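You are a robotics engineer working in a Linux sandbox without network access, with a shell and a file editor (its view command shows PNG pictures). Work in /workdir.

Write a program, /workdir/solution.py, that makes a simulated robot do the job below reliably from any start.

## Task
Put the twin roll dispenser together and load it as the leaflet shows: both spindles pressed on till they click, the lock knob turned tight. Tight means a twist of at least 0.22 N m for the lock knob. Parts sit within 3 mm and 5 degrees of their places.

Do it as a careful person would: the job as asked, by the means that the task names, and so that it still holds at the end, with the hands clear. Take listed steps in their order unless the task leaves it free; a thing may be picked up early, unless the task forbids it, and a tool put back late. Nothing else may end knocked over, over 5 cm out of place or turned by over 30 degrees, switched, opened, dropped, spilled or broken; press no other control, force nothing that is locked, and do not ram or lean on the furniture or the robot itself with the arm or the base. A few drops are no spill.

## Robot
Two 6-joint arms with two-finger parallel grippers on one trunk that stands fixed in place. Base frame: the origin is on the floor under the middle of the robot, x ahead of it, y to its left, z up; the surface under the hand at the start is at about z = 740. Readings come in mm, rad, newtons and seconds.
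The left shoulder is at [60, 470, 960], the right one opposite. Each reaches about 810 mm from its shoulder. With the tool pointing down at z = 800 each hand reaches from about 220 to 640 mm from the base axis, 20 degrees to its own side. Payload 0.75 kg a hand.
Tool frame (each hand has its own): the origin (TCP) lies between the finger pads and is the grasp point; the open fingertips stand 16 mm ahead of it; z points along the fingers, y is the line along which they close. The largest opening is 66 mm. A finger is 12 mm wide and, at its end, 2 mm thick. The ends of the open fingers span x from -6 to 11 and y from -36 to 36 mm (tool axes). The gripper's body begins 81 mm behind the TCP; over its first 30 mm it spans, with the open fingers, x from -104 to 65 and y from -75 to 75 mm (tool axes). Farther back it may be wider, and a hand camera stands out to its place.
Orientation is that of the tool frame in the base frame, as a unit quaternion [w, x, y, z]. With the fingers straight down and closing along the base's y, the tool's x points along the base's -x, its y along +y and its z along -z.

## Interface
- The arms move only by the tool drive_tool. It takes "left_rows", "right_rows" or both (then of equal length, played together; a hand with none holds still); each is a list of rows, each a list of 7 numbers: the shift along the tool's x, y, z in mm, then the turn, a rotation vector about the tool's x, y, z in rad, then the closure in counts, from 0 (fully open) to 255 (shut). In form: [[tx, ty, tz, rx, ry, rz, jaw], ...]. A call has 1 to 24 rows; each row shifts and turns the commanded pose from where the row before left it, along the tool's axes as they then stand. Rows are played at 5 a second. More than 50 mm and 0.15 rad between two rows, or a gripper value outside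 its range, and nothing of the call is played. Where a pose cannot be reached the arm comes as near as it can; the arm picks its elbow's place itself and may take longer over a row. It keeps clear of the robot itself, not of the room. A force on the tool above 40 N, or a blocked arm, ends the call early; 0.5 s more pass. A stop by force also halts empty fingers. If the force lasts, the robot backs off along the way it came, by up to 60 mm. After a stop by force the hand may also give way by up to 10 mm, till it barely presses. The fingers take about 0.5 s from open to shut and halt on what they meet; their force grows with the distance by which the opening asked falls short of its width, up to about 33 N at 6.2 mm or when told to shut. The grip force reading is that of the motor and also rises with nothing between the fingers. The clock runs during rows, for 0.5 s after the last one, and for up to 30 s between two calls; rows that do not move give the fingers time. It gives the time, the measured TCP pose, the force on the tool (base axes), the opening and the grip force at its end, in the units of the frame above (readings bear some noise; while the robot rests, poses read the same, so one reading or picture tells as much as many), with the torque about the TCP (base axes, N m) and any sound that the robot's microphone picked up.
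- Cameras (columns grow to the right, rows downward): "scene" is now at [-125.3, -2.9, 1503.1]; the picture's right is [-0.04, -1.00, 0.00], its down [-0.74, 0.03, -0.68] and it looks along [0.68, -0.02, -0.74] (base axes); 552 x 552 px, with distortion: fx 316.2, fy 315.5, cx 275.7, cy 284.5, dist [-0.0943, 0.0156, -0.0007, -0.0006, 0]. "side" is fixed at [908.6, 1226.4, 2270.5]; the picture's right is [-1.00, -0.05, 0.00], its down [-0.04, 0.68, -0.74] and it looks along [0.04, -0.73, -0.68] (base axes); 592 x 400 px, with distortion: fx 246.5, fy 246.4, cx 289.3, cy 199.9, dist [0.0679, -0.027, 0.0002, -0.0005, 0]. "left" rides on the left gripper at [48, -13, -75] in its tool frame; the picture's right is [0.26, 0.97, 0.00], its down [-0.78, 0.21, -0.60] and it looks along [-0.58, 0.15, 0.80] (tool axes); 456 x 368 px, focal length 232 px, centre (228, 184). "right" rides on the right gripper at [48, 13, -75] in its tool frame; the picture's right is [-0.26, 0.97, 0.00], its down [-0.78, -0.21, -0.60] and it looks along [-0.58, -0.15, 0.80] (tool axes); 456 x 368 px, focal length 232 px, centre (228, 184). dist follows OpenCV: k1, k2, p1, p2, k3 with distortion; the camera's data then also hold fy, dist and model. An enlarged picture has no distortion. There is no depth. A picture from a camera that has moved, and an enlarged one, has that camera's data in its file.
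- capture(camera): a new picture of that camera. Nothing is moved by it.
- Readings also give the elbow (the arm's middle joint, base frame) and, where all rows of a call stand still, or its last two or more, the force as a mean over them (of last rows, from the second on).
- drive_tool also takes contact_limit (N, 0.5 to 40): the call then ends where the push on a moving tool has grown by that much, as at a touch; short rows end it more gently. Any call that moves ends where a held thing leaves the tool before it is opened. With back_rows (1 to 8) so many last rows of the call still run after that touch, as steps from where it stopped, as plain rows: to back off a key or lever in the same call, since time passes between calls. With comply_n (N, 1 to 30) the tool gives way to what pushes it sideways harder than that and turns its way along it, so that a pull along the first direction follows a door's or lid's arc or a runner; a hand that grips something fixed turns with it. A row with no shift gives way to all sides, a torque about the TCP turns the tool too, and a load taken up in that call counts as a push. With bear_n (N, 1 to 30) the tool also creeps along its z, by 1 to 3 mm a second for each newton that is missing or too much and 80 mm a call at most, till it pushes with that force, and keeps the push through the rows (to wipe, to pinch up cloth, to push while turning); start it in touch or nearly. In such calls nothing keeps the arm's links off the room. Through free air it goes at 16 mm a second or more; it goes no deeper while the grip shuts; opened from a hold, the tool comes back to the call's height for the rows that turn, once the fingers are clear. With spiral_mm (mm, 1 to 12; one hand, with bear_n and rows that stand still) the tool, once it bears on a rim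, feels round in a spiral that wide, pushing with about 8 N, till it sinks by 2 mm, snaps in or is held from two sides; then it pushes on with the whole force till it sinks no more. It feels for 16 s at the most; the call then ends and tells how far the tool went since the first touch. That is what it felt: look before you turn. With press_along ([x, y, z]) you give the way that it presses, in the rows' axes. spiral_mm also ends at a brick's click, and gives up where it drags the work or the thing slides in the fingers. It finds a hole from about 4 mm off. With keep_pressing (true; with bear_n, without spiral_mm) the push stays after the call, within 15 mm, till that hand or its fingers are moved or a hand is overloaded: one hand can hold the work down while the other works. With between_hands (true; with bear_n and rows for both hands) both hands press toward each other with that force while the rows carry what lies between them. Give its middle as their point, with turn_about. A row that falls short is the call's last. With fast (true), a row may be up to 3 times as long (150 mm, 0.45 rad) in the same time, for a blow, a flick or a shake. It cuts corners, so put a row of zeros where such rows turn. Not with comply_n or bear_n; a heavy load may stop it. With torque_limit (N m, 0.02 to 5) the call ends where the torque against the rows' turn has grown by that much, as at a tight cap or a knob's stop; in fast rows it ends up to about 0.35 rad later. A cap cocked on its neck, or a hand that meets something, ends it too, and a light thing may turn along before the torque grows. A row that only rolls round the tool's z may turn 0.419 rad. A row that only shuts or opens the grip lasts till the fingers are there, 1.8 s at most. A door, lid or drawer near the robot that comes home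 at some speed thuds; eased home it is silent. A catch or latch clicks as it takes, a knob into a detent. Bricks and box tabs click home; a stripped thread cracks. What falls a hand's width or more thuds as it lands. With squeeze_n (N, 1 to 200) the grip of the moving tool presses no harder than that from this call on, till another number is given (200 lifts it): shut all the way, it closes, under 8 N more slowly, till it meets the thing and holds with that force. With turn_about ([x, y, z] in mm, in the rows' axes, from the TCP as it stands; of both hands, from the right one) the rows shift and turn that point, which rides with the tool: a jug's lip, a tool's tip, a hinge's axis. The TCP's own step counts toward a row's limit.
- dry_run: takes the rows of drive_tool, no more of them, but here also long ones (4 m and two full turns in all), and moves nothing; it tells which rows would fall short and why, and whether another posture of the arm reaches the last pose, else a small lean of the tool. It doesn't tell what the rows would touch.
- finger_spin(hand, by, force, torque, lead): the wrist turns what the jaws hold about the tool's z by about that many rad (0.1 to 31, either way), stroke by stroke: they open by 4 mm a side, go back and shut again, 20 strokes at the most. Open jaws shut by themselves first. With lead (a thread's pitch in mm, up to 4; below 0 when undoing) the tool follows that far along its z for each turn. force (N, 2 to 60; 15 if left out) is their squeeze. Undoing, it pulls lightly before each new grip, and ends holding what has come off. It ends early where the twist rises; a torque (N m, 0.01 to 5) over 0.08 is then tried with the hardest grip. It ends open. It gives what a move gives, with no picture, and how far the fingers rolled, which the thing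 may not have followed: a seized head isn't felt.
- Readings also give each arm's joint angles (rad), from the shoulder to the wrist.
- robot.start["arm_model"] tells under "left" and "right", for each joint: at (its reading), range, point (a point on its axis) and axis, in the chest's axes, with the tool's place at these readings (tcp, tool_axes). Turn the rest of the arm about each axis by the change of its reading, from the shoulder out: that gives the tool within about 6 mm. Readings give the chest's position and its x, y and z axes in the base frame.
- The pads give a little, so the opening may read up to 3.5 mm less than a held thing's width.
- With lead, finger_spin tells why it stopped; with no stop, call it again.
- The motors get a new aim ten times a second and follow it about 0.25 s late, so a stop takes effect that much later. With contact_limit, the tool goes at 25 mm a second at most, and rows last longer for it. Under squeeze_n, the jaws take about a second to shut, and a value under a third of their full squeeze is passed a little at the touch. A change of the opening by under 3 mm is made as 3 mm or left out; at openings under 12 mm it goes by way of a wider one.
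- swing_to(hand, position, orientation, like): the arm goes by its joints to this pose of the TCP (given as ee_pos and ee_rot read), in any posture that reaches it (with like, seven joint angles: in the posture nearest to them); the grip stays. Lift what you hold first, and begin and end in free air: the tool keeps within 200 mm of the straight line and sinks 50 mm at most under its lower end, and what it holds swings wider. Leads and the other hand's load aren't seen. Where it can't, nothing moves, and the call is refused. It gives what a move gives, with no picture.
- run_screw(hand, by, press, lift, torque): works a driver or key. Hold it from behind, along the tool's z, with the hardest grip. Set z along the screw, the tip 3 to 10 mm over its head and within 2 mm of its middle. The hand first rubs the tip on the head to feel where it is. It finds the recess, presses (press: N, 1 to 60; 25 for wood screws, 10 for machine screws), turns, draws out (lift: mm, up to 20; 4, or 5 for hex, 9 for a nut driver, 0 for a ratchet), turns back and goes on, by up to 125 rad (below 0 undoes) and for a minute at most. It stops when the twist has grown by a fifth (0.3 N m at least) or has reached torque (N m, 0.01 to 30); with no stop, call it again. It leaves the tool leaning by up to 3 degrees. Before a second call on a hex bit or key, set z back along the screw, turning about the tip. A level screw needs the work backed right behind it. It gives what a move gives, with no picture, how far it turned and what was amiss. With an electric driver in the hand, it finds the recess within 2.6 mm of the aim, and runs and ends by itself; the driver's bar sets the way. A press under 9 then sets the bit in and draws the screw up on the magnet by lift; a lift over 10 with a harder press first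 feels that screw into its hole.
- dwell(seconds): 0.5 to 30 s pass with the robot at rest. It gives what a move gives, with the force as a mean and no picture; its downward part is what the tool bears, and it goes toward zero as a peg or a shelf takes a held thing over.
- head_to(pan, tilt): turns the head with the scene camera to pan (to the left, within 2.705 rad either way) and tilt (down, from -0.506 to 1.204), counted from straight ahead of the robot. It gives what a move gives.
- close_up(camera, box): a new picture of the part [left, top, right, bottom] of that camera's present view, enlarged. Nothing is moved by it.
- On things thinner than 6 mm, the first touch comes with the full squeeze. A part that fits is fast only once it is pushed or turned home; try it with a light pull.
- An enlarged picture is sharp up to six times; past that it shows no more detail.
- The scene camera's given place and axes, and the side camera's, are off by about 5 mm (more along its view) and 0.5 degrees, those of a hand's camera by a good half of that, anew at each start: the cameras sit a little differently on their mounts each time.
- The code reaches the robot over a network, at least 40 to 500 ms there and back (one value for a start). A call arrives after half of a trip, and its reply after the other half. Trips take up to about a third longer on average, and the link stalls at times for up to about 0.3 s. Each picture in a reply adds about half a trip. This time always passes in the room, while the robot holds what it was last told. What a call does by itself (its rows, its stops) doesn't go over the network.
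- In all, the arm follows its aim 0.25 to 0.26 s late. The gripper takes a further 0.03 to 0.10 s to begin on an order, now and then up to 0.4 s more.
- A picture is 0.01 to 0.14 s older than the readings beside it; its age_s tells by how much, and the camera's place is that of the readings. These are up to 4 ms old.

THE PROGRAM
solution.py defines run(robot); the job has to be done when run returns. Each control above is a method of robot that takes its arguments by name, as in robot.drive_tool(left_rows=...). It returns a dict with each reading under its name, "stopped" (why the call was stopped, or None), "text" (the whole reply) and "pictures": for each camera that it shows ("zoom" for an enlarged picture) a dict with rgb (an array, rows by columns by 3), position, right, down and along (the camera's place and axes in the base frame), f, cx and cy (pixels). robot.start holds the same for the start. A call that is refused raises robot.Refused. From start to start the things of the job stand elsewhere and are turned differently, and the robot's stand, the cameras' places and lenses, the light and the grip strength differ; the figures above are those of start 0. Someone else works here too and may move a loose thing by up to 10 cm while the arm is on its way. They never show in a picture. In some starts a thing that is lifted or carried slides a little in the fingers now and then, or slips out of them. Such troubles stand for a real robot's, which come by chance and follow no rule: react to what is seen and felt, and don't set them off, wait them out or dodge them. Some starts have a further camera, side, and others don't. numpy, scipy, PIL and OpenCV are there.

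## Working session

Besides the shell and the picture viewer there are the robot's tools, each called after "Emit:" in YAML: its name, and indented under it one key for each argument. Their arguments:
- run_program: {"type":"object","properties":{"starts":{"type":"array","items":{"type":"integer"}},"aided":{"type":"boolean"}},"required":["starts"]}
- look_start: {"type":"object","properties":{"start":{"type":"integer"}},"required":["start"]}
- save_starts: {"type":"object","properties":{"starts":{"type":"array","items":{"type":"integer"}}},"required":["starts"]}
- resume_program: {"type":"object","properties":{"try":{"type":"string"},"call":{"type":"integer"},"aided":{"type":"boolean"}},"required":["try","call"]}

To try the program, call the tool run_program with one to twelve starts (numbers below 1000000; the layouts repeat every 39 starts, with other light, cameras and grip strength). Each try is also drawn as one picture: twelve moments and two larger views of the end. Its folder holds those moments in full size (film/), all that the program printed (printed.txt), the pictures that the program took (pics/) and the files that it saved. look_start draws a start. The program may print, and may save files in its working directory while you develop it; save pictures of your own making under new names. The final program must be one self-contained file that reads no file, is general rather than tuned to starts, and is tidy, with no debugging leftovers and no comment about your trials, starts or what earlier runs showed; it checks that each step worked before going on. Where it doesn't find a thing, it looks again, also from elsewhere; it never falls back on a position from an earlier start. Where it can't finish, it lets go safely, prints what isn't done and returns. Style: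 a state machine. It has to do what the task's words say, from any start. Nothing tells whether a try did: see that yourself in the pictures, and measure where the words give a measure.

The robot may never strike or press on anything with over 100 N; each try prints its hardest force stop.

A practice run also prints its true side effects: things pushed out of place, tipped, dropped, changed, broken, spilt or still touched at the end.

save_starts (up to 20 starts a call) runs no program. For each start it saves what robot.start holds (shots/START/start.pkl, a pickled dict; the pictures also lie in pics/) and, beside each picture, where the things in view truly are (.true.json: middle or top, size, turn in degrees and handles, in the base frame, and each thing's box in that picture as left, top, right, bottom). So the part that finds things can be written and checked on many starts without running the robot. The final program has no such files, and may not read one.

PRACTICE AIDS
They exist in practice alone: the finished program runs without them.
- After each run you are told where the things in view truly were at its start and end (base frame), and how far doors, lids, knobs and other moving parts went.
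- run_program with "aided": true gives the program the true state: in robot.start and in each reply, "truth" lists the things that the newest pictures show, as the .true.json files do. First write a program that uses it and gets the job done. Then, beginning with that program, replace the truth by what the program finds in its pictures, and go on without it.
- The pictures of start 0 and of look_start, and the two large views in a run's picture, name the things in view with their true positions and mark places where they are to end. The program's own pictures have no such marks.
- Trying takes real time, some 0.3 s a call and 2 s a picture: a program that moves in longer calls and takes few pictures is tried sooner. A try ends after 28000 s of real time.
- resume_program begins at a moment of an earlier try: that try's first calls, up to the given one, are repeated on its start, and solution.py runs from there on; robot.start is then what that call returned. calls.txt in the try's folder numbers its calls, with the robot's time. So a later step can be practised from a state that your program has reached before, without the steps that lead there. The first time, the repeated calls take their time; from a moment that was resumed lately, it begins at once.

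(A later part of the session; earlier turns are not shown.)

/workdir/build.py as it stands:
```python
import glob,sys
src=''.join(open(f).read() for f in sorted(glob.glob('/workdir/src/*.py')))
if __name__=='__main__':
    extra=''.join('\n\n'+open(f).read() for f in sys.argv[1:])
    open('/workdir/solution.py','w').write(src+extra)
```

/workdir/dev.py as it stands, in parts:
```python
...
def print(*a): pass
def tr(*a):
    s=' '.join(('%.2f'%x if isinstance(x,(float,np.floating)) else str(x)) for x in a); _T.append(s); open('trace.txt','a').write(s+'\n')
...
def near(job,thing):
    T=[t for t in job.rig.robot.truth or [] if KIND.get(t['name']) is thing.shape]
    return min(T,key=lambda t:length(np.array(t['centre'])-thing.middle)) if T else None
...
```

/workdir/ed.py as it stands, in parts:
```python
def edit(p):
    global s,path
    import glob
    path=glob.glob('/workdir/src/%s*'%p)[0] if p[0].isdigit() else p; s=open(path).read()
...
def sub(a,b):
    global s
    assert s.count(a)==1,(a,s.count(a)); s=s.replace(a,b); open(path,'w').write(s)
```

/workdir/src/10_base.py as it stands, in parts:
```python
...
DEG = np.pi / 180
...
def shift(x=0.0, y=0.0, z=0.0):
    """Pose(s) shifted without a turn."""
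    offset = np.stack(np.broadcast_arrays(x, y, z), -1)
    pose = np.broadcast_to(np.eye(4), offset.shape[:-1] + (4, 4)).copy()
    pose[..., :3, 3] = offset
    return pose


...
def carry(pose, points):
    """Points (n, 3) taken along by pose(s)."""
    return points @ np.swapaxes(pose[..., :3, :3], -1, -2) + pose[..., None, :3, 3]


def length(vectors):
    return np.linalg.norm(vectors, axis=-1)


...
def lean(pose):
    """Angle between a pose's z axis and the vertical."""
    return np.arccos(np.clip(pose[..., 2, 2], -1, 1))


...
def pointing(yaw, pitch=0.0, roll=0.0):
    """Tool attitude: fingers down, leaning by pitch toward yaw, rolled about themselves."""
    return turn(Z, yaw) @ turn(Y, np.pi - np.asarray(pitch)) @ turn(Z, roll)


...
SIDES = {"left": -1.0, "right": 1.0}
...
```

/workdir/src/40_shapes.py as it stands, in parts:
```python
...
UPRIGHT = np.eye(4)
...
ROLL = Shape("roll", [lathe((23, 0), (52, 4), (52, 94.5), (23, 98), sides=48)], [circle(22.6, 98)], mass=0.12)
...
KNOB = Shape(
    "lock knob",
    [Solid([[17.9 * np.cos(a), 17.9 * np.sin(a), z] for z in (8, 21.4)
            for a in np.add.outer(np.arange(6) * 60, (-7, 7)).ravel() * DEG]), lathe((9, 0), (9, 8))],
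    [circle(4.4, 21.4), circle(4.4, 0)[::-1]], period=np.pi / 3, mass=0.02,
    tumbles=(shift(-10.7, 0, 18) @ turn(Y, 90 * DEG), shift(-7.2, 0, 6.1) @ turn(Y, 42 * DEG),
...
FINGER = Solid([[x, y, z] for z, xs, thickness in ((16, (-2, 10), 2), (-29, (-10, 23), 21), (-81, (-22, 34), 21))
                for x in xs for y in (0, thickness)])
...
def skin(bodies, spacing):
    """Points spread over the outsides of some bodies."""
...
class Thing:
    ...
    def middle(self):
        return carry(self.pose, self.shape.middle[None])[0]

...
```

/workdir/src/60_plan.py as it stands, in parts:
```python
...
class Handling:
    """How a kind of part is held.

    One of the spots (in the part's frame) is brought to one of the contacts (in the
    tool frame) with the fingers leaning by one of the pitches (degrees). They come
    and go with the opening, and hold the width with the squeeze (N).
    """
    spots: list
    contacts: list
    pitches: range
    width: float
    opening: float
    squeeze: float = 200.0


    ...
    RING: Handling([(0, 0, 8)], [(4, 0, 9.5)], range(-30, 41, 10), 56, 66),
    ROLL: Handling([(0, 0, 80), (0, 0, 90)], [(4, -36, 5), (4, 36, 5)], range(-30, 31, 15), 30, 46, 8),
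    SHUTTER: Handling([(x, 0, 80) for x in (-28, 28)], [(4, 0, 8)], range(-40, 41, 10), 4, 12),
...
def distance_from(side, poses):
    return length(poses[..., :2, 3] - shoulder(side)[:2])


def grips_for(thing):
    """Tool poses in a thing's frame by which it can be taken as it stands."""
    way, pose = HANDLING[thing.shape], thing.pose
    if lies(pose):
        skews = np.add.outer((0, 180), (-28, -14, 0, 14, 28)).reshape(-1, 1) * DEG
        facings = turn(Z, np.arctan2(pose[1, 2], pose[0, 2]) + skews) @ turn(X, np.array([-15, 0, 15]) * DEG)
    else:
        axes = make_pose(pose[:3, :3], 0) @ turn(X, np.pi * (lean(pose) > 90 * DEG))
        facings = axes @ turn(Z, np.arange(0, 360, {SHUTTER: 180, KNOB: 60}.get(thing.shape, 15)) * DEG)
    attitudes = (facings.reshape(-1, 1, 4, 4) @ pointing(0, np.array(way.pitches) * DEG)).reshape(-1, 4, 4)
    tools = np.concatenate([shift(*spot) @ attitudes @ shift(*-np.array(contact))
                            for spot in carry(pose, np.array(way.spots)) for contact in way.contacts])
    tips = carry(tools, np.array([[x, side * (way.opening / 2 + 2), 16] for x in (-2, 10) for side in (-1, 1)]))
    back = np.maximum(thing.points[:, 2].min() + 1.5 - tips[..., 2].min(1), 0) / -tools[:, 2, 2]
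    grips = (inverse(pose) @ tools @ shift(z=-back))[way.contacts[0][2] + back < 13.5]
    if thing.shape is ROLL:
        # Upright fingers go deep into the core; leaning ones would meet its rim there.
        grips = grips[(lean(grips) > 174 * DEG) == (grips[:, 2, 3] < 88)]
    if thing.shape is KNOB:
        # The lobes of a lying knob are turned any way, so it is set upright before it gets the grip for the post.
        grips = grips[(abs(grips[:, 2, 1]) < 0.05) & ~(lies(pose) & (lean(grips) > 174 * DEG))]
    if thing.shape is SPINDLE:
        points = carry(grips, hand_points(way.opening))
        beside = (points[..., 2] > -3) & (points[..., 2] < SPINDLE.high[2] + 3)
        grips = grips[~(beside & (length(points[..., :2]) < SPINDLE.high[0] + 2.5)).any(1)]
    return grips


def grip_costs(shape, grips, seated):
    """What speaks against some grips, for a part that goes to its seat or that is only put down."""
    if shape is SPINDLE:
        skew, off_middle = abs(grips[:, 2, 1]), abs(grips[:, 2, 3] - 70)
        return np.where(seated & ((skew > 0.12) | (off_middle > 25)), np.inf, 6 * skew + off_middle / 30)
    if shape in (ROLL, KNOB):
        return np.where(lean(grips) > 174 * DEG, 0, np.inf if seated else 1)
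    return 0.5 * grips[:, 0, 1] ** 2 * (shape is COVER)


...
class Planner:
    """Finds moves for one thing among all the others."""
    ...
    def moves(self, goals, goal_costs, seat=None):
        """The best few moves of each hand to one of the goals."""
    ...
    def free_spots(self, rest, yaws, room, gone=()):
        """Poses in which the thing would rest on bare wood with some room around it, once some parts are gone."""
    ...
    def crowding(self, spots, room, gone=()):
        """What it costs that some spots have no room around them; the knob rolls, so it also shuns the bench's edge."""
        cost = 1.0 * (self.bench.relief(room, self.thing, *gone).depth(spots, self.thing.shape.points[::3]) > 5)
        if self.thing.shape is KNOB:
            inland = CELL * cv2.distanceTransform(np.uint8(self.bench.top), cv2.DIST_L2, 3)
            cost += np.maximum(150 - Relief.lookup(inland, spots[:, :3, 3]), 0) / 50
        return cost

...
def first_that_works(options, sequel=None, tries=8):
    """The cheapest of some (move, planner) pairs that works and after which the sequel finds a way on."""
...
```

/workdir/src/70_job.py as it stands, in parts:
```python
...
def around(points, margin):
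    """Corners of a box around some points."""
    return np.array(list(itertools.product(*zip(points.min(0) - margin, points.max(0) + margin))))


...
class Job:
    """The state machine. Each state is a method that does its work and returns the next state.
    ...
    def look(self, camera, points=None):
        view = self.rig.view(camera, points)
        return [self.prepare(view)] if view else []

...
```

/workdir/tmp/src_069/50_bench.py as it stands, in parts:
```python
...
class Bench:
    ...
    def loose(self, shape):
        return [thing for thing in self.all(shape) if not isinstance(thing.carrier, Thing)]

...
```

```bash
cd /workdir; cat src/40_shapes.py; cat dev.py; cat rs; ls runs 2>/dev/null | tail -5; ls
```

```text
# ------------------------------------------------------------------- shapes

class Solid:
    """A convex body, given by its corners."""

    def __init__(self, points):
        hull = ConvexHull(points)
        self.points = hull.points[hull.vertices]
        self.faces = np.unique(hull.equations.round(3), axis=0)
        self.middle = self.points.mean(0)
        self.radius = length(self.points - self.middle).max()

    def entry(self, eye, rays):
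        """How far each unit ray from the eye goes before it enters; inf if it misses or starts inside."""
        entry = np.full(len(rays), np.inf)
        near = length(np.cross(rays, self.middle - eye)) < self.radius
        if near.any() and (self.faces @ np.r_[eye, 1]).max() > 0:
            rate = rays[near] @ self.faces[:, :3].T + 1e-9
            crossing = -(self.faces @ np.r_[eye, 1]) / rate
            enter = np.where(rate < 0, crossing, 0).max(1)
            entry[near] = np.where(enter < np.where(rate > 0, crossing, np.inf).min(1), enter, np.inf)
        return entry


def circle(radius, z, x=0.0, y=0.0, sides=36):
    angle = np.arange(sides) * 2 * np.pi / sides
    return np.c_[x + radius * np.cos(angle), y + radius * np.sin(angle), np.full(sides, z)]


def box(xs, ys, zs):
    return Solid(list(itertools.product(xs, ys, zs)))


def lathe(*profile, x=0.0, sides=36):
    """A round body through the (radius, z) points of a profile."""
    return Solid(np.vstack([circle(radius, z, x, sides=sides) for radius, z in profile]))


def rounded(half_x, half_y, *profile, xs=(-1, 1), ys=(-1, 1)):
    """A body over some corners of a rectangle, rounded off by the (radius, z) points of a profile."""
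    return Solid(np.vstack([circle(radius, z, i * half_x, j * half_y, 16)
                            for i in xs for j in ys for radius, z in profile]))


def rectangle(xs, ys, z):
    return np.array([[xs[i], ys[j], z] for i, j in ((0, 0), (1, 0), (1, 1), (0, 1))], float)


def along_loop(loop, spacing):
    """Points spaced along a closed polygon, and its direction at each."""
    sides = np.roll(loop, -1, 0) - loop
    ends = np.cumsum(length(sides))
    count = int(ends[-1] / spacing) + 4
    places = (np.arange(count) + 0.5) * ends[-1] / count
    side = np.searchsorted(ends, places)
    direction = unit(sides)[side]
    return loop[side] + sides[side] - direction * (ends[side] - places)[:, None], direction


UPRIGHT = np.eye(4)


@dataclass(eq=False)
class Shape:
    """A kind of thing, with its origin in the middle of its underside.

    holes are the mouths of dark openings, counterclockwise as seen from outside;
    period is the turn about z after which it looks the same (0 if it is round);
    rests are the ways in which it stands or lies on the bench, and tumbles those that only a fall leads to.
    """
    name: str
    solids: list
    holes: list = field(default_factory=list)
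    period: float = 0.0
    mass: float = 0.03
    rests: tuple = (UPRIGHT,)
    tumbles: tuple = ()

    def __post_init__(self):
        self.points = np.vstack([solid.points for solid in self.solids])
        self.low, self.high = self.points.min(0), self.points.max(0)
        self.middle = (self.low + self.high) / 2


PEG_X, FLOOR, ROOF, POST_TOP = 64.0, 4.0, 119.0, 143.0
SLOT = np.array([46.0, -61.5, FLOOR])
LYING = shift(-52, 0, 18) @ turn(Y, np.pi / 2)
PLATE_RIM = ((5.2, 0), (7, 3), (7, 13.7))
COVER_WALL = ((7, 0), (7, 113), (5, 115))

PLATE = Shape(
    "back plate",
    [box((-118, 118), (-66, 66), (1, FLOOR)), box((7, 85), (-67, -56), (FLOOR, 17.6)),
     *(rounded(121, 69, *PLATE_RIM, **{axis: (side,)}) for axis in ("xs", "ys") for side in (-1, 1)),
     lathe((6, FLOOR), (6, 114), sides=16), lathe((3.8, 114), (3.8, POST_TOP), sides=16),
     *(lathe((6, FLOOR), (6, 20), x=x, sides=16) for x in (-PEG_X, PEG_X))],
    [rectangle((10, 82), (-63.8, -59.0), 17.6)], period=2 * np.pi, mass=0.27)
SPINDLE = Shape(
    "spindle", [lathe((18.1, 0), (18.1, 95.5), (13, 104))], [circle(7.3, 0)[::-1]], mass=0.08,
    rests=(LYING, UPRIGHT, shift(z=104) @ turn(Y, np.pi)))
RING = Shape("brake ring", [lathe((28, 0), (28, 9.3), (27, 10))], [circle(18.8, 9.3)], mass=0.02)
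ROLL = Shape("roll", [lathe((23, 0), (52, 4), (52, 94.5), (23, 98), sides=48)], [circle(22.6, 98)], mass=0.12)
SHUTTER = Shape("shutter", [box((-35.5, 35.5), (-2, 2), (0, 90))], period=np.pi, rests=(shift(z=8),))
BLOCK = Shape("slotted block", [box((-45, 45), (-25, 25), (0, 28))], period=np.pi)
COVER = Shape(
    "cover",
    [rounded(117, 65, (7, 97), *COVER_WALL[1:]), rounded(117, 65, *COVER_WALL, ys=(1,)),
     *(rounded(117, 65, *COVER_WALL, xs=(side,)) for side in (-1, 1)),
     *(box((side * 82, side * 117), (-72, -69), (0, 97)) for side in (-1, 1)), lathe((21, 115), (21, 131))],
    [circle(4.5, 131)], period=2 * np.pi, mass=0.25)
KNOB = Shape(
    "lock knob",
    [Solid([[17.9 * np.cos(a), 17.9 * np.sin(a), z] for z in (8, 21.4)
            for a in np.add.outer(np.arange(6) * 60, (-7, 7)).ravel() * DEG]), lathe((9, 0), (9, 8))],
    [circle(4.4, 21.4), circle(4.4, 0)[::-1]], period=np.pi / 3, mass=0.02,
    tumbles=(shift(-10.7, 0, 18) @ turn(Y, 90 * DEG), shift(-7.2, 0, 6.1) @ turn(Y, 42 * DEG),
             shift(z=21.4) @ turn(Y, np.pi)))

# A finger as it stands when shut, by its x range and thickness at some z; then the gripper's body.
FINGER = Solid([[x, y, z] for z, xs, thickness in ((16, (-2, 10), 2), (-29, (-10, 23), 21), (-81, (-22, 34), 21))
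                for x in xs for y in (0, thickness)])
GRIPPER = (box((-25, 35), (-75, 75), (-110, -81)), box((-35, 35), (-32, 32), (-235, -105)),
           box((-112, -62), (-24, 24), (-150, -95)), box((-62, -35), (-24, 24), (-150, -115)),
           box((42, 68), (-26, 26), (-96, -68)))
ARM_LINK = box((-35, 35), (-35, 35), (-30, 330))
DECK = box((60, 183), (-520, 520), (830, 840))


def gripper_bodies(width):
    """Poses in the tool frame and solids of a gripper that is open by this width."""
    fingers = [(np.diag([1, side, 1, 1]) @ shift(y=width / 2), FINGER) for side in (-1, 1)]
    return fingers + [(UPRIGHT, solid) for solid in GRIPPER]


def skin(bodies, spacing):
    """Points spread over the outsides of some bodies."""
    points = []
    for pose, solid in bodies:
        low, high = solid.points.min(0), solid.points.max(0)
        counts = np.ceil((high - low) / spacing).astype(int) + 1
        grid = np.stack(np.meshgrid(*map(np.linspace, low, high, counts)), -1).reshape(-1, 3)
        depth = (grid @ solid.faces[:, :3].T + solid.faces[:, 3]).max(1)
        points.append(carry(pose, np.vstack([solid.points, grid[(depth < 0.5) & (depth > -0.7 * spacing)]])))
    return np.vstack(points)


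class Thing:
    """A shape at a pose. With a carrier (a hand or the plate) it rides along with that.

    companions are bodies, in the thing's own frame, that always go with it and hide parts of it.
    """

    def __init__(self, shape, pose, companions=()):
        self.shape, self.local, self.carrier, self.companions = shape, pose, None, list(companions)
        self.mishaps, self.oriented = 0, shape is not COVER

    @property
    def pose(self):
        return self.local if self.carrier is None else self.carrier.pose @ self.local

    @pose.setter
    def pose(self, pose):
        self.local = pose if self.carrier is None else inverse(self.carrier.pose) @ pose

    def put_on(self, carrier):
        pose, self.carrier = self.pose, carrier
        self.pose = pose

    @property
    def middle(self):
        return carry(self.pose, self.shape.middle[None])[0]

    @property
    def points(self):
        return carry(self.pose, self.shape.points)

    @property
    def bodies(self):
        pose = self.pose
        return [(pose, solid) for solid in self.shape.solids]


def bodies_of(things):
    return [body for thing in things for body in thing.bodies]
# ---- dev only
import pickle as _pk, time as _tm, os as _os, sys as _sys, traceback as _tb, io as _io
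np.set_printoptions(precision=2,suppress=True,linewidth=200)
_T=[]; sys_print=print
def print(*a): pass
def tr(*a):
    s=' '.join(('%.2f'%x if isinstance(x,(float,np.floating)) else str(x)) for x in a); _T.append(s); open('trace.txt','a').write(s+'\n')
class Logged:
    def __init__(s,robot):
        s.r=robot; s.start=robot.start; s.Refused=robot.Refused; s.n=0; s.t=robot.start.get('time',0); s.last=robot.start; s.truth=None
    def __getattr__(s,k):
        f=getattr(s.r,k)
        def g(**a):
            r=f(**a); s.n+=1; s.t=r.get('time',s.t); s.truth=r.get('truth',s.truth)
            if 'time' in r:
                s.last=r; h=a.get('hand') or ('left' if 'left_rows' in a else 'right')
                ex=[l for l in r['text'].split('\n') if not l.startswith(('time','left','right','chest','head','stops so far')) or 'turned' in l or 'rolled' in l]
                open('calls.log','a').write('%d %.1f %s %s %s p%s F%s w%s g%s %s %s\n'%(s.n,s.t,k,h,{x:y for x,y in a.items() if x not in('left_rows','right_rows','position','orientation','like','hand')},r[h+'_ee_pos'],r[h+'_ft_force'],r[h+'_grip_width'],r[h+'_finger_force'],r['stopped'] or '',ex or ''))
                if ex or r['stopped']: tr('   !',s.n,r['stopped'] or '',' | '.join(ex)[:300])
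            return r
        return g
def _consts():
    d={k:v for k,v in globals().items() if isinstance(v,(type,Shape,Solid)) and getattr(v,'__module__',__name__)==__name__}
    return d
def _save(job,R,state):
    ids={id(v):k for k,v in _consts().items()}; ids[id(R)]='robot'
    class P(_pk.Pickler):
        def persistent_id(s,o): return ids.get(id(o))
    import zlib
    b=_io.BytesIO(); P(b).dump((job,R.n,state)); open('snap_%d_%s.pkl'%(R.n,state),'wb').write(zlib.compress(b.getvalue(),1))
def _load(path,R):
    import zlib
    class U(_pk.Unpickler):
        def persistent_load(s,k): return R if k=='robot' else globals()[k]
    return U(_io.BytesIO(zlib.decompress(open(path,'rb').read()))).load()
exec(open('/workdir/viz.py').read())
_state=['']
_look=Job.look
def _l(s,*a,**k):
    v=_look(s,*a,**k); R=s.rig.robot
    for x in v:
        cv2.imwrite('v_%d_%s.jpg'%(R.n,x.camera),overlay(x,s.bench.things,[],2)[...,::-1],[1,88])
        _pk.dump(dict(camera=x.camera,png=cv2.imencode('.png',x.rgb)[1],pose=x.pose,f=x.f,centre=x.centre,tones=dict(s.wood_tones),truth=R.truth,state=_state[0],
            hands={k:(h.q,h.width,h.pose) for k,h in s.rig.hands.items()},things=[(t.shape.name,t.pose,getattr(t.carrier,'side',t.carrier is not None),t is (s.move and s.move.thing)) for t in s.bench.things]),open('look_%03d.pkl'%R.n,'wb'))
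    return v
Job.look=_l
_judge=judge; _quiet=[0]
def judge(thing,views,hiding,*a,**k):
    b=thing.pose; m=thing.middle; r=_judge(thing,views,hiding,*a,**k)
    if 'reaches' not in k and (views[0].size[0]<1000 or length(thing.middle-m)>2 or (r or 0)<.6):
        tr('   fit',thing.shape.name,[v.camera[0] for v in views],r if r is None else round(r,2),thing.middle-m,as_step(thing.pose@inverse(b))[3:]/DEG)
    return r
_bm=Bench.map_the_rest
def _m(s,view):
    _bm(s,view); hiding=[]
    H=s.relief(3).heights-TABLE
    cv2.imwrite('map.jpg',np.vstack([cv2.resize(overlay(view,s.things,hiding,1),None,fx=.6,fy=.6,interpolation=cv2.INTER_AREA)[::-1,::-1,::-1],cv2.resize(np.uint8(np.dstack([s.top*100,s.bare*100,np.clip(H*.8+(H>0)*50,0,255)])),(1020,480),interpolation=cv2.INTER_NEAREST)[::-1,::-1]]))
Bench.map_the_rest=_m
def st(job,tag):
    m=job.move; h=m.hand; r=inverse(job.goal())@m.thing.pose; L=job.rig.robot.last
    tr('   ',tag,'rel',r[:3,3].round(1),(as_step(r)[3:]/DEG).round(1),'F',L.get(h.side+'_mean force',L[h.side+'_ft_force']),'w',h.width,*(['Tz',h.twist] if m.thing.shape is KNOB else []))
def near(job,thing):
    T=[t for t in job.rig.robot.truth or [] if KIND.get(t['name']) is thing.shape]
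    return min(T,key=lambda t:length(np.array(t['centre'])-thing.middle)) if T else None
def tru(job,tag,save=True):
    m=job.move; V=job.look('scene',around(np.vstack([m.thing.points,job.plate.points]),8)); t=near(job,m.thing); p=near(job,job.plate)
    if save: cv2.imwrite('e_%s.jpg'%tag,overlay(V[0],job.bench.things,[],2)[...,::-1])
    if t and p: tr('    true',tag,(np.array(t['centre'])-p['centre'])-(carry(job.goal(),m.thing.shape.middle[None])[0]-job.plate.middle),'tilt',t['tilt'],'yaw',t['yaw'],'plate',p['centre'],p['yaw'],p['tilt'])
_go=Hand.go; _job=[None]
def _g(s,pose,*a,**k):
    r=_go(s,pose,*a,**k); J=_job[0]
    if (len(a)>1 or k.get('push') is not None) and J and J.move and J.move.thing.carrier is s: st(J,'%d p%d to %.0f'%(s.rig.robot.n,a[1] if len(a)>1 else k['push'],(inverse(J.goal())@pose@J.move.thing.local)[2,3]))
    return r
Hand.go=_g
_roll=Hand.roll
def _r(s,a,*b,**k):
    r=_roll(s,a,*b,**k)
    if abs(a)<.1: tr('      twist',s.twist,s.forces[2])
    return r
Hand.roll=_r
def run(robot):
    R=Logged(robot); t0=_tm.time()
    if R.t>0:
        w=open('/workdir/resume.txt').read().split(); job,R.n,name=_load(w[0],R); job.__dict__={'first_hold':job.move and inverse(job.move.grip),'strokes':0,'snug':False,**job.__dict__}; state=getattr(job,w[1] if len(w)>1 else name)
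    else: job=Job(R); state=job.calibrate
    _job[0]=job
    if _os.path.exists('/workdir/hook.py'): exec(open('/workdir/hook.py').read(),globals())
    if globals().get("EXP"): EXP(job); state=None
    try:
        while state:
            _save(job,R,state.__name__); m=job.move; name=_state[0]=state.__name__
            if globals().get('STOP') and STOP(job,name): break
            tr('%d %.0fs %s'%(R.n,R.t,name),*([m.thing.shape.name,m.hand.side,'seat' if m.seat else 'spot %s'%m.goal[:2,3],'cost %.1f pitch %d->%d rise %d'%(m.cost,180-lean(m.thing.pose@m.grip)/DEG,180-lean(job.goal()@m.grip)/DEG,m.rise)] if name=='approach' else []))
            try: state=state()
            except Trouble as e: tr('TROUBLE',e); state=job.after(e)
            if name=='calibrate': tr('    sightings',[sum(x[0]==k for x in job.rig.calibration.sightings) for k in SIDES])
            if name in('rehold','grip','align','slot_in','confirm_slot','press','thread','screw','regrip','tighten') and job.move: st(job,name) if name!='grip' else tr('    w',job.move.hand.width)
    except Exception: tr(_tb.format_exc()[-900:])
    tr('end %d calls %.0fs sim %.0fs real'%(R.n,R.t,_tm.time()-t0),'seated',sum(bool(s.part) for s in job.seats))
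    sys_print('\n'.join([l for l in _T[:-1] if l.startswith(('TROUBLE','Trace'))][-4:]+_T[-1:]))
#!/bin/bash
# rs RUN CALL STATE : set the resume point
cd /workdir; f=$(ls runs/$(printf %03d $1)_start${4:-*}/snap_$2_$3.pkl 2>/dev/null | head -1); [ -z "$f" ] && f=$(ls runs/$(printf %03d $1)_start${4:-*}/snap_$2[._]*pkl | head -1); echo "/workdir/$f $3" > resume.txt; cat resume.txt; python3 build.py dev.py
072_start285
072_start286
072_start287
073_start266
074_start283
an1.py
an10.py
an11.py
an12.py
an13.py
an14.py
an15.py
an16.py
an17.py
an18.py
an19.py
an2.py
an20.py
an21.py
an22.py
an23.py
an24.py
an25.py
an26.py
an27.py
an28.py
an29.py
an3.py
an30.py
an31.py
an32.py
an33.py
an34.py
an35.py
an36.py
an37.py
an38.py
an39.py
an4.py
an40.py
an41.py
an42.py
an43.py
an44.py
an45.py
an46.py
an47.py
an48.py
an49.py
an5.py
an50.py
an51.py
an52.py
an53.py
an54.py
an55.py
an56.py
an57.py
an58.py
an59.py
an6.py
an60.py
an61.py
an62.py
an63.py
an64.py
an65.py
an7.py
an70.py
an71.py
an72.py
an73.py
an74.py
an75.py
an76.py
an77.py
an78.py
an79.py
an8.py
an80.py
an81.py
an82.py
an83.py
an9.py
brief.py
build.py
dev.py
e.py
e2.py
ed.py
evalhand.py
exp_base.py
hook.py
lay.py
pics
plotplan.py
resume.txt
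rs
runs
sh.py
shots
simplan.py
snap.py
solution.py
sp.sh
src
st.sh
start0
stress.py
t1.py
tmp
tools.py
trace.txt
trb.py
viz.py
```

```bash
cd /workdir; cat > an84.py <<'EOF'
import build; exec(build.src)
P=skin([(UPRIGHT,FINGER)],1.0); P=P[abs(P[:,1])<.6]
for pitch in (0,15,30,35,38,40,45,-30,-35,-38,-40,-45):
  for z in (90,93):
    T=shift(0,0,z)@pointing(0,pitch*DEG)@shift(-4,0,-5); Q=carry(T,P); I=Q[Q[:,2]<98]; O=Q[(Q[:,2]<94.5)&(abs(Q[:,0])<3)]
    print(pitch,z,'inside x %.1f..%.1f'%(I[:,0].min(),I[:,0].max()),'low %.1f'%Q[:,2].min(),'outer z',O[:,2].min().round(1))
EOF
python3 an84.py
grep -h -A6 "approach roll" runs/07[2]_*/trace.txt runs/06[4-7]_*/trace.txt | grep -E "approach roll|    w " | paste - - | awk '{$1="";$2="";print}' | grep -v "pitch 0->" | head -60
```

```text
0 90 inside x -11.0..10.0 low 79.0 outer z 79.0
0 93 inside x -10.0..9.0 low 82.0 outer z 82.0
15 90 inside x -14.4..8.8 low 77.8 outer z 77.8
15 93 inside x -13.7..8.8 low 80.8 outer z 80.8
30 90 inside x -20.6..10.7 low 77.5 outer z 77.5
30 93 inside x -17.8..10.7 low 80.5 outer z 80.5
35 90 inside x -23.8..11.2 low 77.5 outer z 77.5
35 93 inside x -20.1..11.2 low 80.5 outer z 80.5
38 90 inside x -26.2..11.5 low 77.6 outer z 77.6
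38 93 inside x -21.5..11.5 low 80.6 outer z 80.6
40 90 inside x -27.0..11.7 low 77.7 outer z 77.7
40 93 inside x -23.7..11.7 low 80.7 outer z 80.7
45 90 inside x -33.2..12.0 low 78.0 outer z 78.7
45 93 inside x -27.6..12.0 low 81.0 outer z 81.7
-30 90 inside x -10.7..18.4 low 77.5 outer z 77.5
-30 93 inside x -10.7..15.5 low 80.5 outer z 80.5
-35 90 inside x -11.2..20.2 low 77.5 outer z 77.5
-35 93 inside x -11.2..16.5 low 80.5 outer z 80.5
-38 90 inside x -11.5..21.2 low 77.6 outer z 77.6
-38 93 inside x -11.5..17.3 low 80.6 outer z 80.6
-40 90 inside x -11.7..23.5 low 77.7 outer z 77.7
-40 93 inside x -11.7..19.5 low 80.7 outer z 80.7
-45 90 inside x -12.0..26.2 low 78.0 outer z 78.7
-45 93 inside x -12.0..21.9 low 81.0 outer z 81.7
  approach roll left spot [465. 330.] cost 5.4 pitch 30->30 rise 0 w 33.20
  approach roll left spot [405. 255.] cost 12.8 pitch 29->29 rise 0 w 34.20
  approach roll left spot [465. 270.] cost 5.4 pitch 30->30 rise 0 w 31.50
  approach roll left spot [510. 285.] cost 5.1 pitch 15->15 rise 0 w 31.40
  approach roll left spot [525. 450.] cost 5.1 pitch 15->15 rise 0 w 31.70
  approach roll left spot [420. 360.] cost 5.6 pitch 29->29 rise 0 w 34.30
  approach roll left spot [450. 345.] cost 5.4 pitch 30->30 rise 0 w 31.70
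  approach roll left spot [390. 255.] cost 12.3 pitch 29->29 rise 0 w 33.90
  approach roll left spot [420. 255.] cost 5.4 pitch 29->29 rise 0 w 33.20
  approach roll left spot [405. 360.] cost 5.6 pitch 29->29 rise 0 w 33.80
  approach roll left spot [315. 375.] cost 5.8 pitch 29->29 rise 0 w 32.80
  approach roll left spot [330. 435.] cost 6.0 pitch 29->29 rise 0 w 33.80
  approach roll left spot [390. 450.] cost 4.1 pitch 15->15 rise 0 w 30.80
  approach roll left spot [450. 270.] cost 5.1 pitch 15->15 rise 0 w 31.20
  approach roll left spot [405. 435.] cost 5.1 pitch 15->15 rise 0 w 31.20
  approach roll left spot [465. 360.] cost 5.1 pitch 15->15 rise 0 w 31.40
  approach roll left spot [435. 420.] cost 5.4 pitch 29->29 rise 0 w 34.20
  approach roll left spot [360. 435.] cost 5.4 pitch 29->29 rise 0 w 34.30
  approach roll left spot [435. 525.] cost 5.1 pitch 15->15 rise 0 w 31.70
  approach roll left spot [480. 375.] cost 5.4 pitch 30->30 rise 0 w 32.50
  approach roll left spot [510. 525.] cost 5.4 pitch 30->30 rise 0 w 32.10
```

```bash
cd /workdir; grep -l "approach roll.*cost 12" runs/07[2]_*/trace.txt runs/06[4-7]_*/trace.txt; for f in $(grep -l "approach roll.*cost 12" runs/07[2]_*/trace.txt runs/06[4-7]_*/trace.txt); do grep -A26 "approach roll.*cost 12" $f | cut -c1-170; done; cat tmp/hook_knob.py | head -40
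```

```text
runs/072_start280/trace.txt
runs/064_start202/trace.txt
358 754s approach roll left spot [405. 255.] cost 12.8 pitch 29->29 rise 0
   fit roll ['l', 's'] 0.80 [-0.33  0.02  0.  ] [0. 0. 0.]
364 779s grip
    w 34.20
369 791s transport
372 808s lower
    373 p0 to 15 rel [-0.2  0.5 14.9] [ 0.  -0.   0.1] F [1.1, -0.8, 1.59] w 29.80
    374 p0 to 6 rel [-2.   3.9 10.1] [-0.1  0.   0.1] F [-1.79, -1.24, 9.66] w 30.00
    375 p0 to 1 rel [-1.5  5.5  8.2] [-0.   0.1  0. ] F [-2.41, -2.3, 15.55] w 30.20
    376 p0 to -1 rel [-1.3  5.7  7.2] [-0. -0.  0.] F [-6.18, 0.05, 17.11] w 30.20
376 817s release
    377 p0 to 7 rel [-0.7  5.9  7. ] [-0.2 -0.1  0.2] F [1.88, -2.52, 9.07] w 30.00
378 820s survey
   fit roll ['s'] 0.86 [-10.05   0.56   0.  ] [0. 0. 0.]
385 832s check
385 832s choose
385 832s approach roll left seat cost 1.0 pitch 0->0 rise 26
   fit roll ['l', 's'] 0.87 [ 0.1  -0.03  0.  ] [0. 0. 0.]
389 846s grip
    w 29.60
394 858s transport
395 862s align
   fit back plate ['l', 's'] 0.84 [ 0.03 -0.07  0.  ] [0.   0.   0.05]
   fit roll ['l', 's'] 0.87 [ 0.8  -0.34  0.69] [-0.55 -0.7   0.  ]
   fit back plate ['l', 's'] 0.83 [0.05 0.04 0.  ] [ 0.    0.   -0.05]
   fit roll ['l', 's'] 0.83 [-0.1   0.41 -0.29] [0.45 0.07 0.  ]
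    align rel [-0.2  0.6 99.8] [ 0.  -0.4 -0. ] F [-4.05, 6.91, -1.97] w 29.20
411 773s approach roll left spot [390. 255.] cost 12.3 pitch 29->29 rise 0
   fit roll ['l', 's'] 0.86 [ 0.11 -0.16  0.  ] [ 0.  0. -0.]
417 796s grip
    w 33.90
423 808s transport
426 824s lower
    427 p0 to 12 rel [ 0.9  0.3 11.2] [ 0.1 -0.2 -0.1] F [0.65, -0.05, 1.67] w 30.90
    428 p0 to 2 rel [-2.2  6.   7. ] [ 0.1  0.3 -0.3] F [-2.89, -1.21, 11.77] w 30.90
    429 p0 to -2 rel [-2.2  3.9  4. ] [-0.4  0.3  0.2] F [-4.64, 0.3, 14.18] w 31.40
    430 p0 to -2 rel [-2.1  3.9  3.7] [-0.4  0.3  0.2] F [-2.25, 0.1, 12.83] w 31.40
430 831s release
    431 p0 to 4 rel [-1.5  4.   3.7] [-0.5  0.1  0.4] F [0.43, -1.34, 8.31] w 31.20
432 834s survey
   fit roll ['s'] 0.87 [-6.99  2.87  0.  ] [0. 0. 0.]
439 846s check
439 846s choose
439 846s approach roll left seat cost 1.0 pitch 0->0 rise 26
   fit roll ['l', 's'] 0.87 [0.14 0.16 0.  ] [0. 0. 0.]
443 859s grip
    w 29.80
448 868s transport
449 873s align
   fit back plate ['l', 's'] 0.82 [-0.1   0.05  0.  ] [0. 0. 0.]
   fit roll ['l', 's'] 0.81 [ 0.66  0.16 -2.12] [-0.19 -0.58 -0.  ]
   fit back plate ['l', 's'] 0.81 [0.1  0.05 0.  ] [ 0.    0.   -0.05]
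   fit roll ['l', 's'] 0.79 [-0.01  0.01 -0.61] [ 0.22 -0.04 -0.  ]
    align rel [  0.1  -0.1 100.6] [ 0.3 -0.3  0.1] F [-4.6, 7.72, -2.32] w 28.60
_inj=[0]; _transport=Job.transport; _rng=np.random.default_rng(int(_tm.time()*1000)%100000)
def transport(job):
    m=job.move
    if m.thing.shape is not KNOB or not m.seat or _inj[0]>=3: return _transport(job)
    _inj[0]+=1; hand=m.hand
    if _inj[0]==2:
        end=min((job.plate.pose@shift(s*75,0,ROOF+_rng.uniform(15,50)) for s in (-1,1)),key=lambda p:distance_from(hand.side,p))
        mv=Move(0,hand,m.thing,inverse(m.thing.local),shift(*end[:3,3]-(0,0,22))@turn(Z,heading(job.goal())),0); v=np.zeros(3)
    else:
        P=Planner(job.rig,job.bench,m.thing); mv=first_that_works([(x,P) for x in P.aside([],UPRIGHT)])
        mv.goal=shift(z=_rng.uniform(60,130))@mv.goal; a=_rng.uniform(0,6.3); v=_rng.uniform(5,25)*np.array([np.cos(a),np.sin(a),0])
    hand.follow(Planner(job.rig,job.bench,m.thing).carrying(mv,hand.pose)[0])
    r=np.r_[hand.pose[:3,:3].T@v,0,_rng.uniform(-.04,.04),_rng.uniform(-.1,.1)]*(1 if _inj[0]!=2 else .3)
    job.rig.act('drive_tool',**{hand.side+'_rows':[[*map(float,r*k),j] for k,j in ((-1,255),(-1,255),(1,255),(1,255),(1,0),(1,0),(0,0),(0,0))]}); hand.command=hand.read_pose; hand.jaw=0
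    job.rig.picture('scene',around(np.array([m.thing.middle,m.thing.middle*(1,1,0)+(0,0,740)]),250))
    t=next((t for t in job.rig.robot.truth if 'knob' in t['name']),None)
    tr('INJECT',_inj[0],m.thing.middle.round(),t and (t['centre'],t['tilt']))
    m.thing.mishaps-=1; job.setbacks[:]=job.setbacks[:-3]
    raise Trouble('injected drop')
Job.transport=transport
```

```bash
cd /workdir; cat > e.py <<'EOF'
from ed import *
edit('60')
sub("    pitches: range\n","    pitches: tuple\n")
sub("    ROLL: Handling([(0, 0, 80), (0, 0, 90)], [(4, -36, 5), (4, 36, 5)], range(-30, 31, 15), 30, 46, 8),",
    "    ROLL: Handling([(0, 0, 90)], [(4, -36, 5), (4, 36, 5)], (-38, -30, -15, 0, 15, 30, 38), 30, 46, 8),")
sub("""        # Upright fingers go deep into the core; leaning ones would meet its rim there.
        grips = grips[(lean(grips) > 174 * DEG) == (grips[:, 2, 3] < 88)]
""","""        # Upright fingers go deep into the core; the more they lean, the sooner they meet its rim.
        grips = shift(z=np.interp(180 - lean(grips) / DEG, (0, 15, 30, 38), (-10, 0, 0, 3))) @ grips
""")
sub("""    if shape in (ROLL, KNOB):
        return np.where(lean(grips) > 174 * DEG, 0, np.inf if seated else 1)
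""","""    if shape in (ROLL, KNOB):
        shallow = (shape is ROLL) & (lean(grips) < 146 * DEG)
        return np.where(lean(grips) > 174 * DEG, 0, np.inf if seated else 1 + 8 * shallow)
""")
EOF
cat ed.py; python3 e.py; grep -n "pitches" src/*; 
cat > hook.py <<'EOF'
_n=[0]; _choose=Job.choose; _gc=grip_costs
def choose(job):
    global grip_costs
    if any(isinstance(t.carrier,Hand) for t in job.bench.things): return _choose(job)
    _n[0]+=1
    if _n[0]>4: return None
    grip_costs=lambda shape,grips,seated: np.where(lean(grips)<146*DEG,0,np.inf)
    rolls=sorted(job.bench.loose(ROLL),key=lambda r:-min(distance_from(s,r.pose) for s in SIDES))
    try:
        for part in rolls[::1 if _n[0]%2 else -1]:
            P=Planner(job.rig,job.bench,part); spots=np.random.default_rng(0).permutation(P.free_spots(UPRIGHT,np.arange(0,360,30)*DEG,21))[:400]
            mv=first_that_works([(x,P) for x in P.moves(spots,P.crowding(spots,45)+np.maximum(150-length(spots[:,:2,3]-part.middle[:2]),0)/30)])
            if mv: job.move=mv; tr('FORCED',[round(distance_from(s,part.pose)) for s in SIDES]); return job.approach
    finally: grip_costs=_gc
    return None
Job.choose=choose
_lower=Job.lower
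def lower(job):
    job.look('scene',around(job.move.thing.points,30)); t=near(job,job.move.thing); tr('HELD tilt',t and t['tilt'],job.move.hand.width); return _lower(job)
Job.lower=lower
EOF
python3 build.py dev.py; awk 'length>120' src/*
```

```text
def edit(p):
    global s,path
    import glob
    path=glob.glob('/workdir/src/%s*'%p)[0] if p[0].isdigit() else p; s=open(path).read()
def rep(a,b,new):
    global s
    assert s.count(a)==1,(a,s.count(a))
    i=s.index(a); j=s.index(b,i) if b else len(s); s=s[:i]+new+s[j:]; open(path,'w').write(s)
def sub(a,b):
    global s
    assert s.count(a)==1,(a,s.count(a)); s=s.replace(a,b); open(path,'w').write(s)
src/60_plan.py:10:    tool frame) with the fingers leaning by one of the pitches (degrees). They come
src/60_plan.py:15:    pitches: tuple
src/60_plan.py:105:    attitudes = (facings.reshape(-1, 1, 4, 4) @ pointing(0, np.array(way.pitches) * DEG)).reshape(-1, 4, 4)
```

Emit:
run_program:
  starts: [280,202,248,249,250,266]
  aided: true

```text
start 280: the program ran to its end; ended at 309 s after 161 calls; force stops 0; side effects: none; picture: runs/075_start280/film.png
truly, at the start (base frame, mm): back plate middle [467.0, -77.0, 811.0], turned -83.0 degrees; dispenser cover middle [564.0, -379.0, 805.0], turned -13.0 degrees; shutter middle [299.0, -291.0, 793.0], turned -127.0 degrees; brake ring middle [302.0, 58.0, 745.0], turned -43.0 degrees; pink toilet roll middle [536.0, 151.0, 789.0], turned -17.0 degrees; brake ring middle [328.0, 311.0, 745.0], turned 60.0 degrees; pink toilet roll middle [739.0, 298.0, 789.0], turned -83.0 degrees; lock knob middle [387.0, -410.0, 751.0], turned 112.0 degrees; roll spindle middle [365.0, 176.0, 758.0], turned -28.0 degrees; roll spindle middle [495.0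, 320.0, 758.0], turned -56.0 degrees; slotted block middle [299.0, -291.0, 754.0], turned -127.0 degrees
truly, at the end (base frame, mm): back plate middle [467.0, -77.0, 811.0], turned -83.0 degrees; dispenser cover middle [564.0, -379.0, 805.0], turned -13.0 degrees; shutter middle [299.0, -291.0, 793.0], turned -127.0 degrees; brake ring middle [302.0, 58.0, 745.0], turned -43.0 degrees; pink toilet roll middle [535.0, 155.0, 789.0], turned -8.0 degrees; brake ring middle [328.0, 311.0, 745.0], turned 60.0 degrees; pink toilet roll middle [311.0, 538.0, 789.0], turned 75.0 degrees; lock knob middle [387.0, -410.0, 751.0], turned 112.0 degrees; roll spindle middle [365.0, 176.0, 758.0], turned -28.0 degrees; roll spindle middle [495.0, 320.0, 758.0], turned -56.0 degrees
TROUBLE the left hand was stopped: stopped in row 5 (left hand): the held thing left the tool; the commanded pose is now the measured one
end 161 calls 307s sim 329s real seated 0

start 202: the program ran to its end; ended at 249 s after 150 calls; force stops 0; side effects: none; picture: runs/075_start202/film.png
truly, at the start (base frame, mm): back plate middle [467.0, -77.0, 811.0], turned -83.0 degrees; dispenser cover middle [564.0, -379.0, 805.0], turned -13.0 degrees; shutter middle [299.0, -291.0, 793.0], turned -127.0 degrees; brake ring middle [302.0, 58.0, 745.0], turned -43.0 degrees; pink toilet roll middle [536.0, 151.0, 789.0], turned -17.0 degrees; brake ring middle [327.0, 311.0, 745.0], turned 60.0 degrees; pink toilet roll middle [739.0, 299.0, 789.0], turned -83.0 degrees; lock knob middle [387.0, -410.0, 751.0], turned 112.0 degrees; roll spindle middle [365.0, 176.0, 758.0], turned -28.0 degrees; roll spindle middle [495.0, 320.0, 758.0], turned -56.0 degrees; slotted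 block middle [299.0, -291.0, 754.0], turned -127.0 degrees
truly, at the end (base frame, mm): back plate middle [467.0, -77.0, 811.0], turned -83.0 degrees; dispenser cover middle [564.0, -379.0, 805.0], turned -13.0 degrees; shutter middle [299.0, -291.0, 793.0], turned -127.0 degrees; brake ring middle [302.0, 58.0, 745.0], turned -43.0 degrees; pink toilet roll middle [534.0, 154.0, 789.0], turned -12.0 degrees; brake ring middle [327.0, 311.0, 745.0], turned 60.0 degrees; pink toilet roll middle [375.0, 458.0, 789.0], turned 83.0 degrees; lock knob middle [387.0, -410.0, 751.0], turned 112.0 degrees; roll spindle middle [365.0, 176.0, 758.0], turned -28.0 degrees; roll spindle middle [495.0, 320.0, 758.0], turned -56.0 degrees
TROUBLE the left hand was stopped: stopped in row 5 (left hand): the held thing left the tool; the commanded pose is now the measured one
TROUBLE the left hand was stopped: stopped in row 5 (left hand): the held thing left the tool; the commanded pose is now the measured one
TROUBLE the left hand was stopped: stopped in row 5 (left hand): the held thing left the tool; the commanded pose is now the measured one
end 150 calls 248s sim 257s real seated 0

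start 248: the program ran to its end; ended at 361 s after 164 calls; force stops 0; side effects: none; picture: runs/075_start248/film.png
truly, at the start (base frame, mm): back plate middle [562.0, -170.0, 811.0], turned -177.0 degrees; dispenser cover middle [590.0, -569.0, 805.0], turned -1.0 degrees; shutter middle [516.0, -425.0, 793.0], turned -112.0 degrees; brake ring middle [433.0, 72.0, 745.0], turned 154.0 degrees; pink toilet roll middle [565.0, 22.0, 789.0], turned 25.0 degrees; brake ring middle [654.0, 159.0, 745.0], turned 31.0 degrees; pink toilet roll middle [471.0, 225.0, 789.0], turned 24.0 degrees; lock knob middle [414.0, -326.0, 751.0], turned 52.0 degrees; roll spindle middle [398.0, -39.0, 758.0], turned -156.0 degrees; roll spindle middle [344.0, -132.0, 758.0], turned -70.0 degrees; slotted block middle [516.0, -425.0, 754.0], turned -112.0 degrees
truly, at the end (base frame, mm): back plate middle [562.0, -170.0, 811.0], turned -177.0 degrees; dispenser cover middle [590.0, -569.0, 805.0], turned -1.0 degrees; shutter middle [516.0, -425.0, 793.0], turned -112.0 degrees; brake ring middle [433.0, 72.0, 745.0], turned 154.0 degrees; pink toilet roll middle [343.0, 354.0, 789.0], turned -177.0 degrees; brake ring middle [654.0, 159.0, 745.0], turned 31.0 degrees; pink toilet roll middle [477.0, 464.0, 789.0], turned 52.0 degrees; lock knob middle [414.0, -326.0, 751.0], turned 52.0 degrees; roll spindle middle [398.0, -39.0, 758.0], turned -156.0 degrees; roll spindle middle [344.0, -132.0, 758.0], turned -70.0 degrees
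TROUBLE the left hand was stopped: stopped in row 5 (left hand): the held thing left the tool; the commanded pose is now the measured one
TROUBLE the roll is not in the hand
TROUBLE the left hand was stopped: stopped in row 5 (left hand): the held thing left the tool; the commanded pose is now the measured one
end 164 calls 358s sim 342s real seated 0

start 249: the program ran to its end; ended at 253 s after 152 calls; force stops 0; side effects: none; picture: runs/075_start249/film.png
truly, at the start (base frame, mm): back plate middle [494.0, -212.0, 811.0], turned 8.0 degrees; dispenser cover middle [574.0, -526.0, 805.0], turned 143.0 degrees; shutter middle [331.0, -389.0, 793.0], turned -107.0 degrees; brake ring middle [348.0, 188.0, 745.0], turned 150.0 degrees; pink toilet roll middle [575.0, 18.0, 789.0], turned -161.0 degrees; brake ring middle [504.0, 272.0, 745.0], turned -139.0 degrees; pink toilet roll middle [692.0, 220.0, 789.0], turned -84.0 degrees; lock knob middle [292.0, -215.0, 751.0], turned 90.0 degrees; roll spindle middle [323.0, 67.0, 758.0], turned 95.0 degrees; roll spindle middle [451.0, 123.0, 758.0], turned 102.0 degrees; slotted block middle [331.0, -389.0, 754.0], turned -107.0 degrees
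truly, at the end (base frame, mm): back plate middle [494.0, -212.0, 811.0], turned 8.0 degrees; dispenser cover middle [574.0, -526.0, 805.0], turned 143.0 degrees; shutter middle [331.0, -389.0, 793.0], turned -107.0 degrees; brake ring middle [348.0, 188.0, 745.0], turned 150.0 degrees; pink toilet roll middle [355.0, 348.0, 789.0], turned -15.0 degrees; brake ring middle [504.0, 272.0, 745.0], turned -139.0 degrees; pink toilet roll middle [698.0, 303.0, 789.0], turned -87.0 degrees; lock knob middle [292.0, -215.0, 751.0], turned 90.0 degrees; roll spindle middle [323.0, 67.0, 758.0], turned 95.0 degrees; roll spindle middle [451.0, 123.0, 758.0], turned 102.0 degrees; slotted block middle [331.0, -389.0, 754.0], turned -107.0 degrees
TROUBLE the roll is no longer where it was
end 152 calls 253s sim 270s real seated 0

start 250: the program ran to its end; ended at 327 s after 177 calls; force stops 0; side effects: none; picture: runs/075_start250/film.png
truly, at the start (base frame, mm): back plate middle [573.0, -250.0, 811.0], turned 77.0 degrees; dispenser cover middle [522.0, -609.0, 805.0], turned 7.0 degrees; shutter middle [396.0, -404.0, 793.0], turned -79.0 degrees; brake ring middle [490.0, -62.0, 745.0], turned -87.0 degrees; pink toilet roll middle [461.0, 257.0, 789.0], turned -145.0 degrees; brake ring middle [363.0, 123.0, 745.0], turned 57.0 degrees; pink toilet roll middle [656.0, 274.0, 789.0], turned 12.0 degrees; lock knob middle [289.0, -591.0, 751.0], turned 150.0 degrees; roll spindle middle [473.0, 34.0, 758.0], turned -22.0 degrees; roll spindle middle [333.0, 237.0, 758.0], turned -112.0 degrees; slotted block middle [396.0, -404.0, 754.0], turned -79.0 degrees
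truly, at the end (base frame, mm): back plate middle [573.0, -250.0, 811.0], turned 77.0 degrees; dispenser cover middle [522.0, -609.0, 805.0], turned 7.0 degrees; shutter middle [396.0, -404.0, 793.0], turned -79.0 degrees; brake ring middle [490.0, -62.0, 745.0], turned -87.0 degrees; pink toilet roll middle [397.0, 417.0, 789.0], turned -176.0 degrees; brake ring middle [363.0, 123.0, 745.0], turned 57.0 degrees; pink toilet roll middle [370.0, 4.0, 789.0], turned 175.0 degrees; lock knob middle [289.0, -591.0, 751.0], turned 150.0 degrees; roll spindle middle [473.0, 34.0, 758.0], turned -22.0 degrees; roll spindle middle [333.0, 237.0, 758.0], turned -112.0 degrees; slotted block middle [396.0, -404.0, 754.0], turned -79.0 degrees
TROUBLE the roll does not reach the bench
TROUBLE the left hand was stopped: stopped in row 6 (left hand): the held thing left the tool; the commanded pose is now the measured one
end 177 calls 326s sim 353s real seated 0

start 266: the program ran to its end; ended at 303 s after 177 calls; force stops 0; side effects: none; picture: runs/075_start266/film.png
truly, at the start (base frame, mm): back plate middle [507.0, -52.0, 811.0], turned -86.0 degrees; dispenser cover middle [548.0, -421.0, 805.0], turned 35.0 degrees; shutter middle [319.0, -177.0, 793.0], turned -113.0 degrees; brake ring middle [389.0, 298.0, 745.0], turned 120.0 degrees; pink toilet roll middle [519.0, 205.0, 789.0], turned 172.0 degrees; brake ring middle [277.0, -42.0, 745.0], turned 113.0 degrees; pink toilet roll middle [547.0, 352.0, 789.0], turned 125.0 degrees; lock knob middle [362.0, 14.0, 751.0], turned -110.0 degrees; roll spindle middle [378.0, 159.0, 758.0], turned 40.0 degrees; roll spindle middle [639.0, 49.0, 758.0], turned 78.0 degrees; slotted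 block middle [319.0, -177.0, 754.0], turned -113.0 degrees
truly, at the end (base frame, mm): back plate middle [507.0, -52.0, 811.0], turned -86.0 degrees; dispenser cover middle [548.0, -421.0, 805.0], turned 35.0 degrees; shutter middle [319.0, -177.0, 793.0], turned -113.0 degrees; brake ring middle [389.0, 298.0, 745.0], turned 120.0 degrees; pink toilet roll middle [462.0, 479.0, 789.0], turned -67.0 degrees; brake ring middle [277.0, -42.0, 745.0], turned 113.0 degrees; pink toilet roll middle [309.0, 447.0, 789.0], turned 161.0 degrees; lock knob middle [362.0, 14.0, 751.0], turned -110.0 degrees; roll spindle middle [378.0, 159.0, 758.0], turned 40.0 degrees; roll spindle middle [639.0, 49.0, 758.0], turned 78.0 degrees
TROUBLE the roll does not reach the bench
end 177 calls 302s sim 351s real seated 0
```

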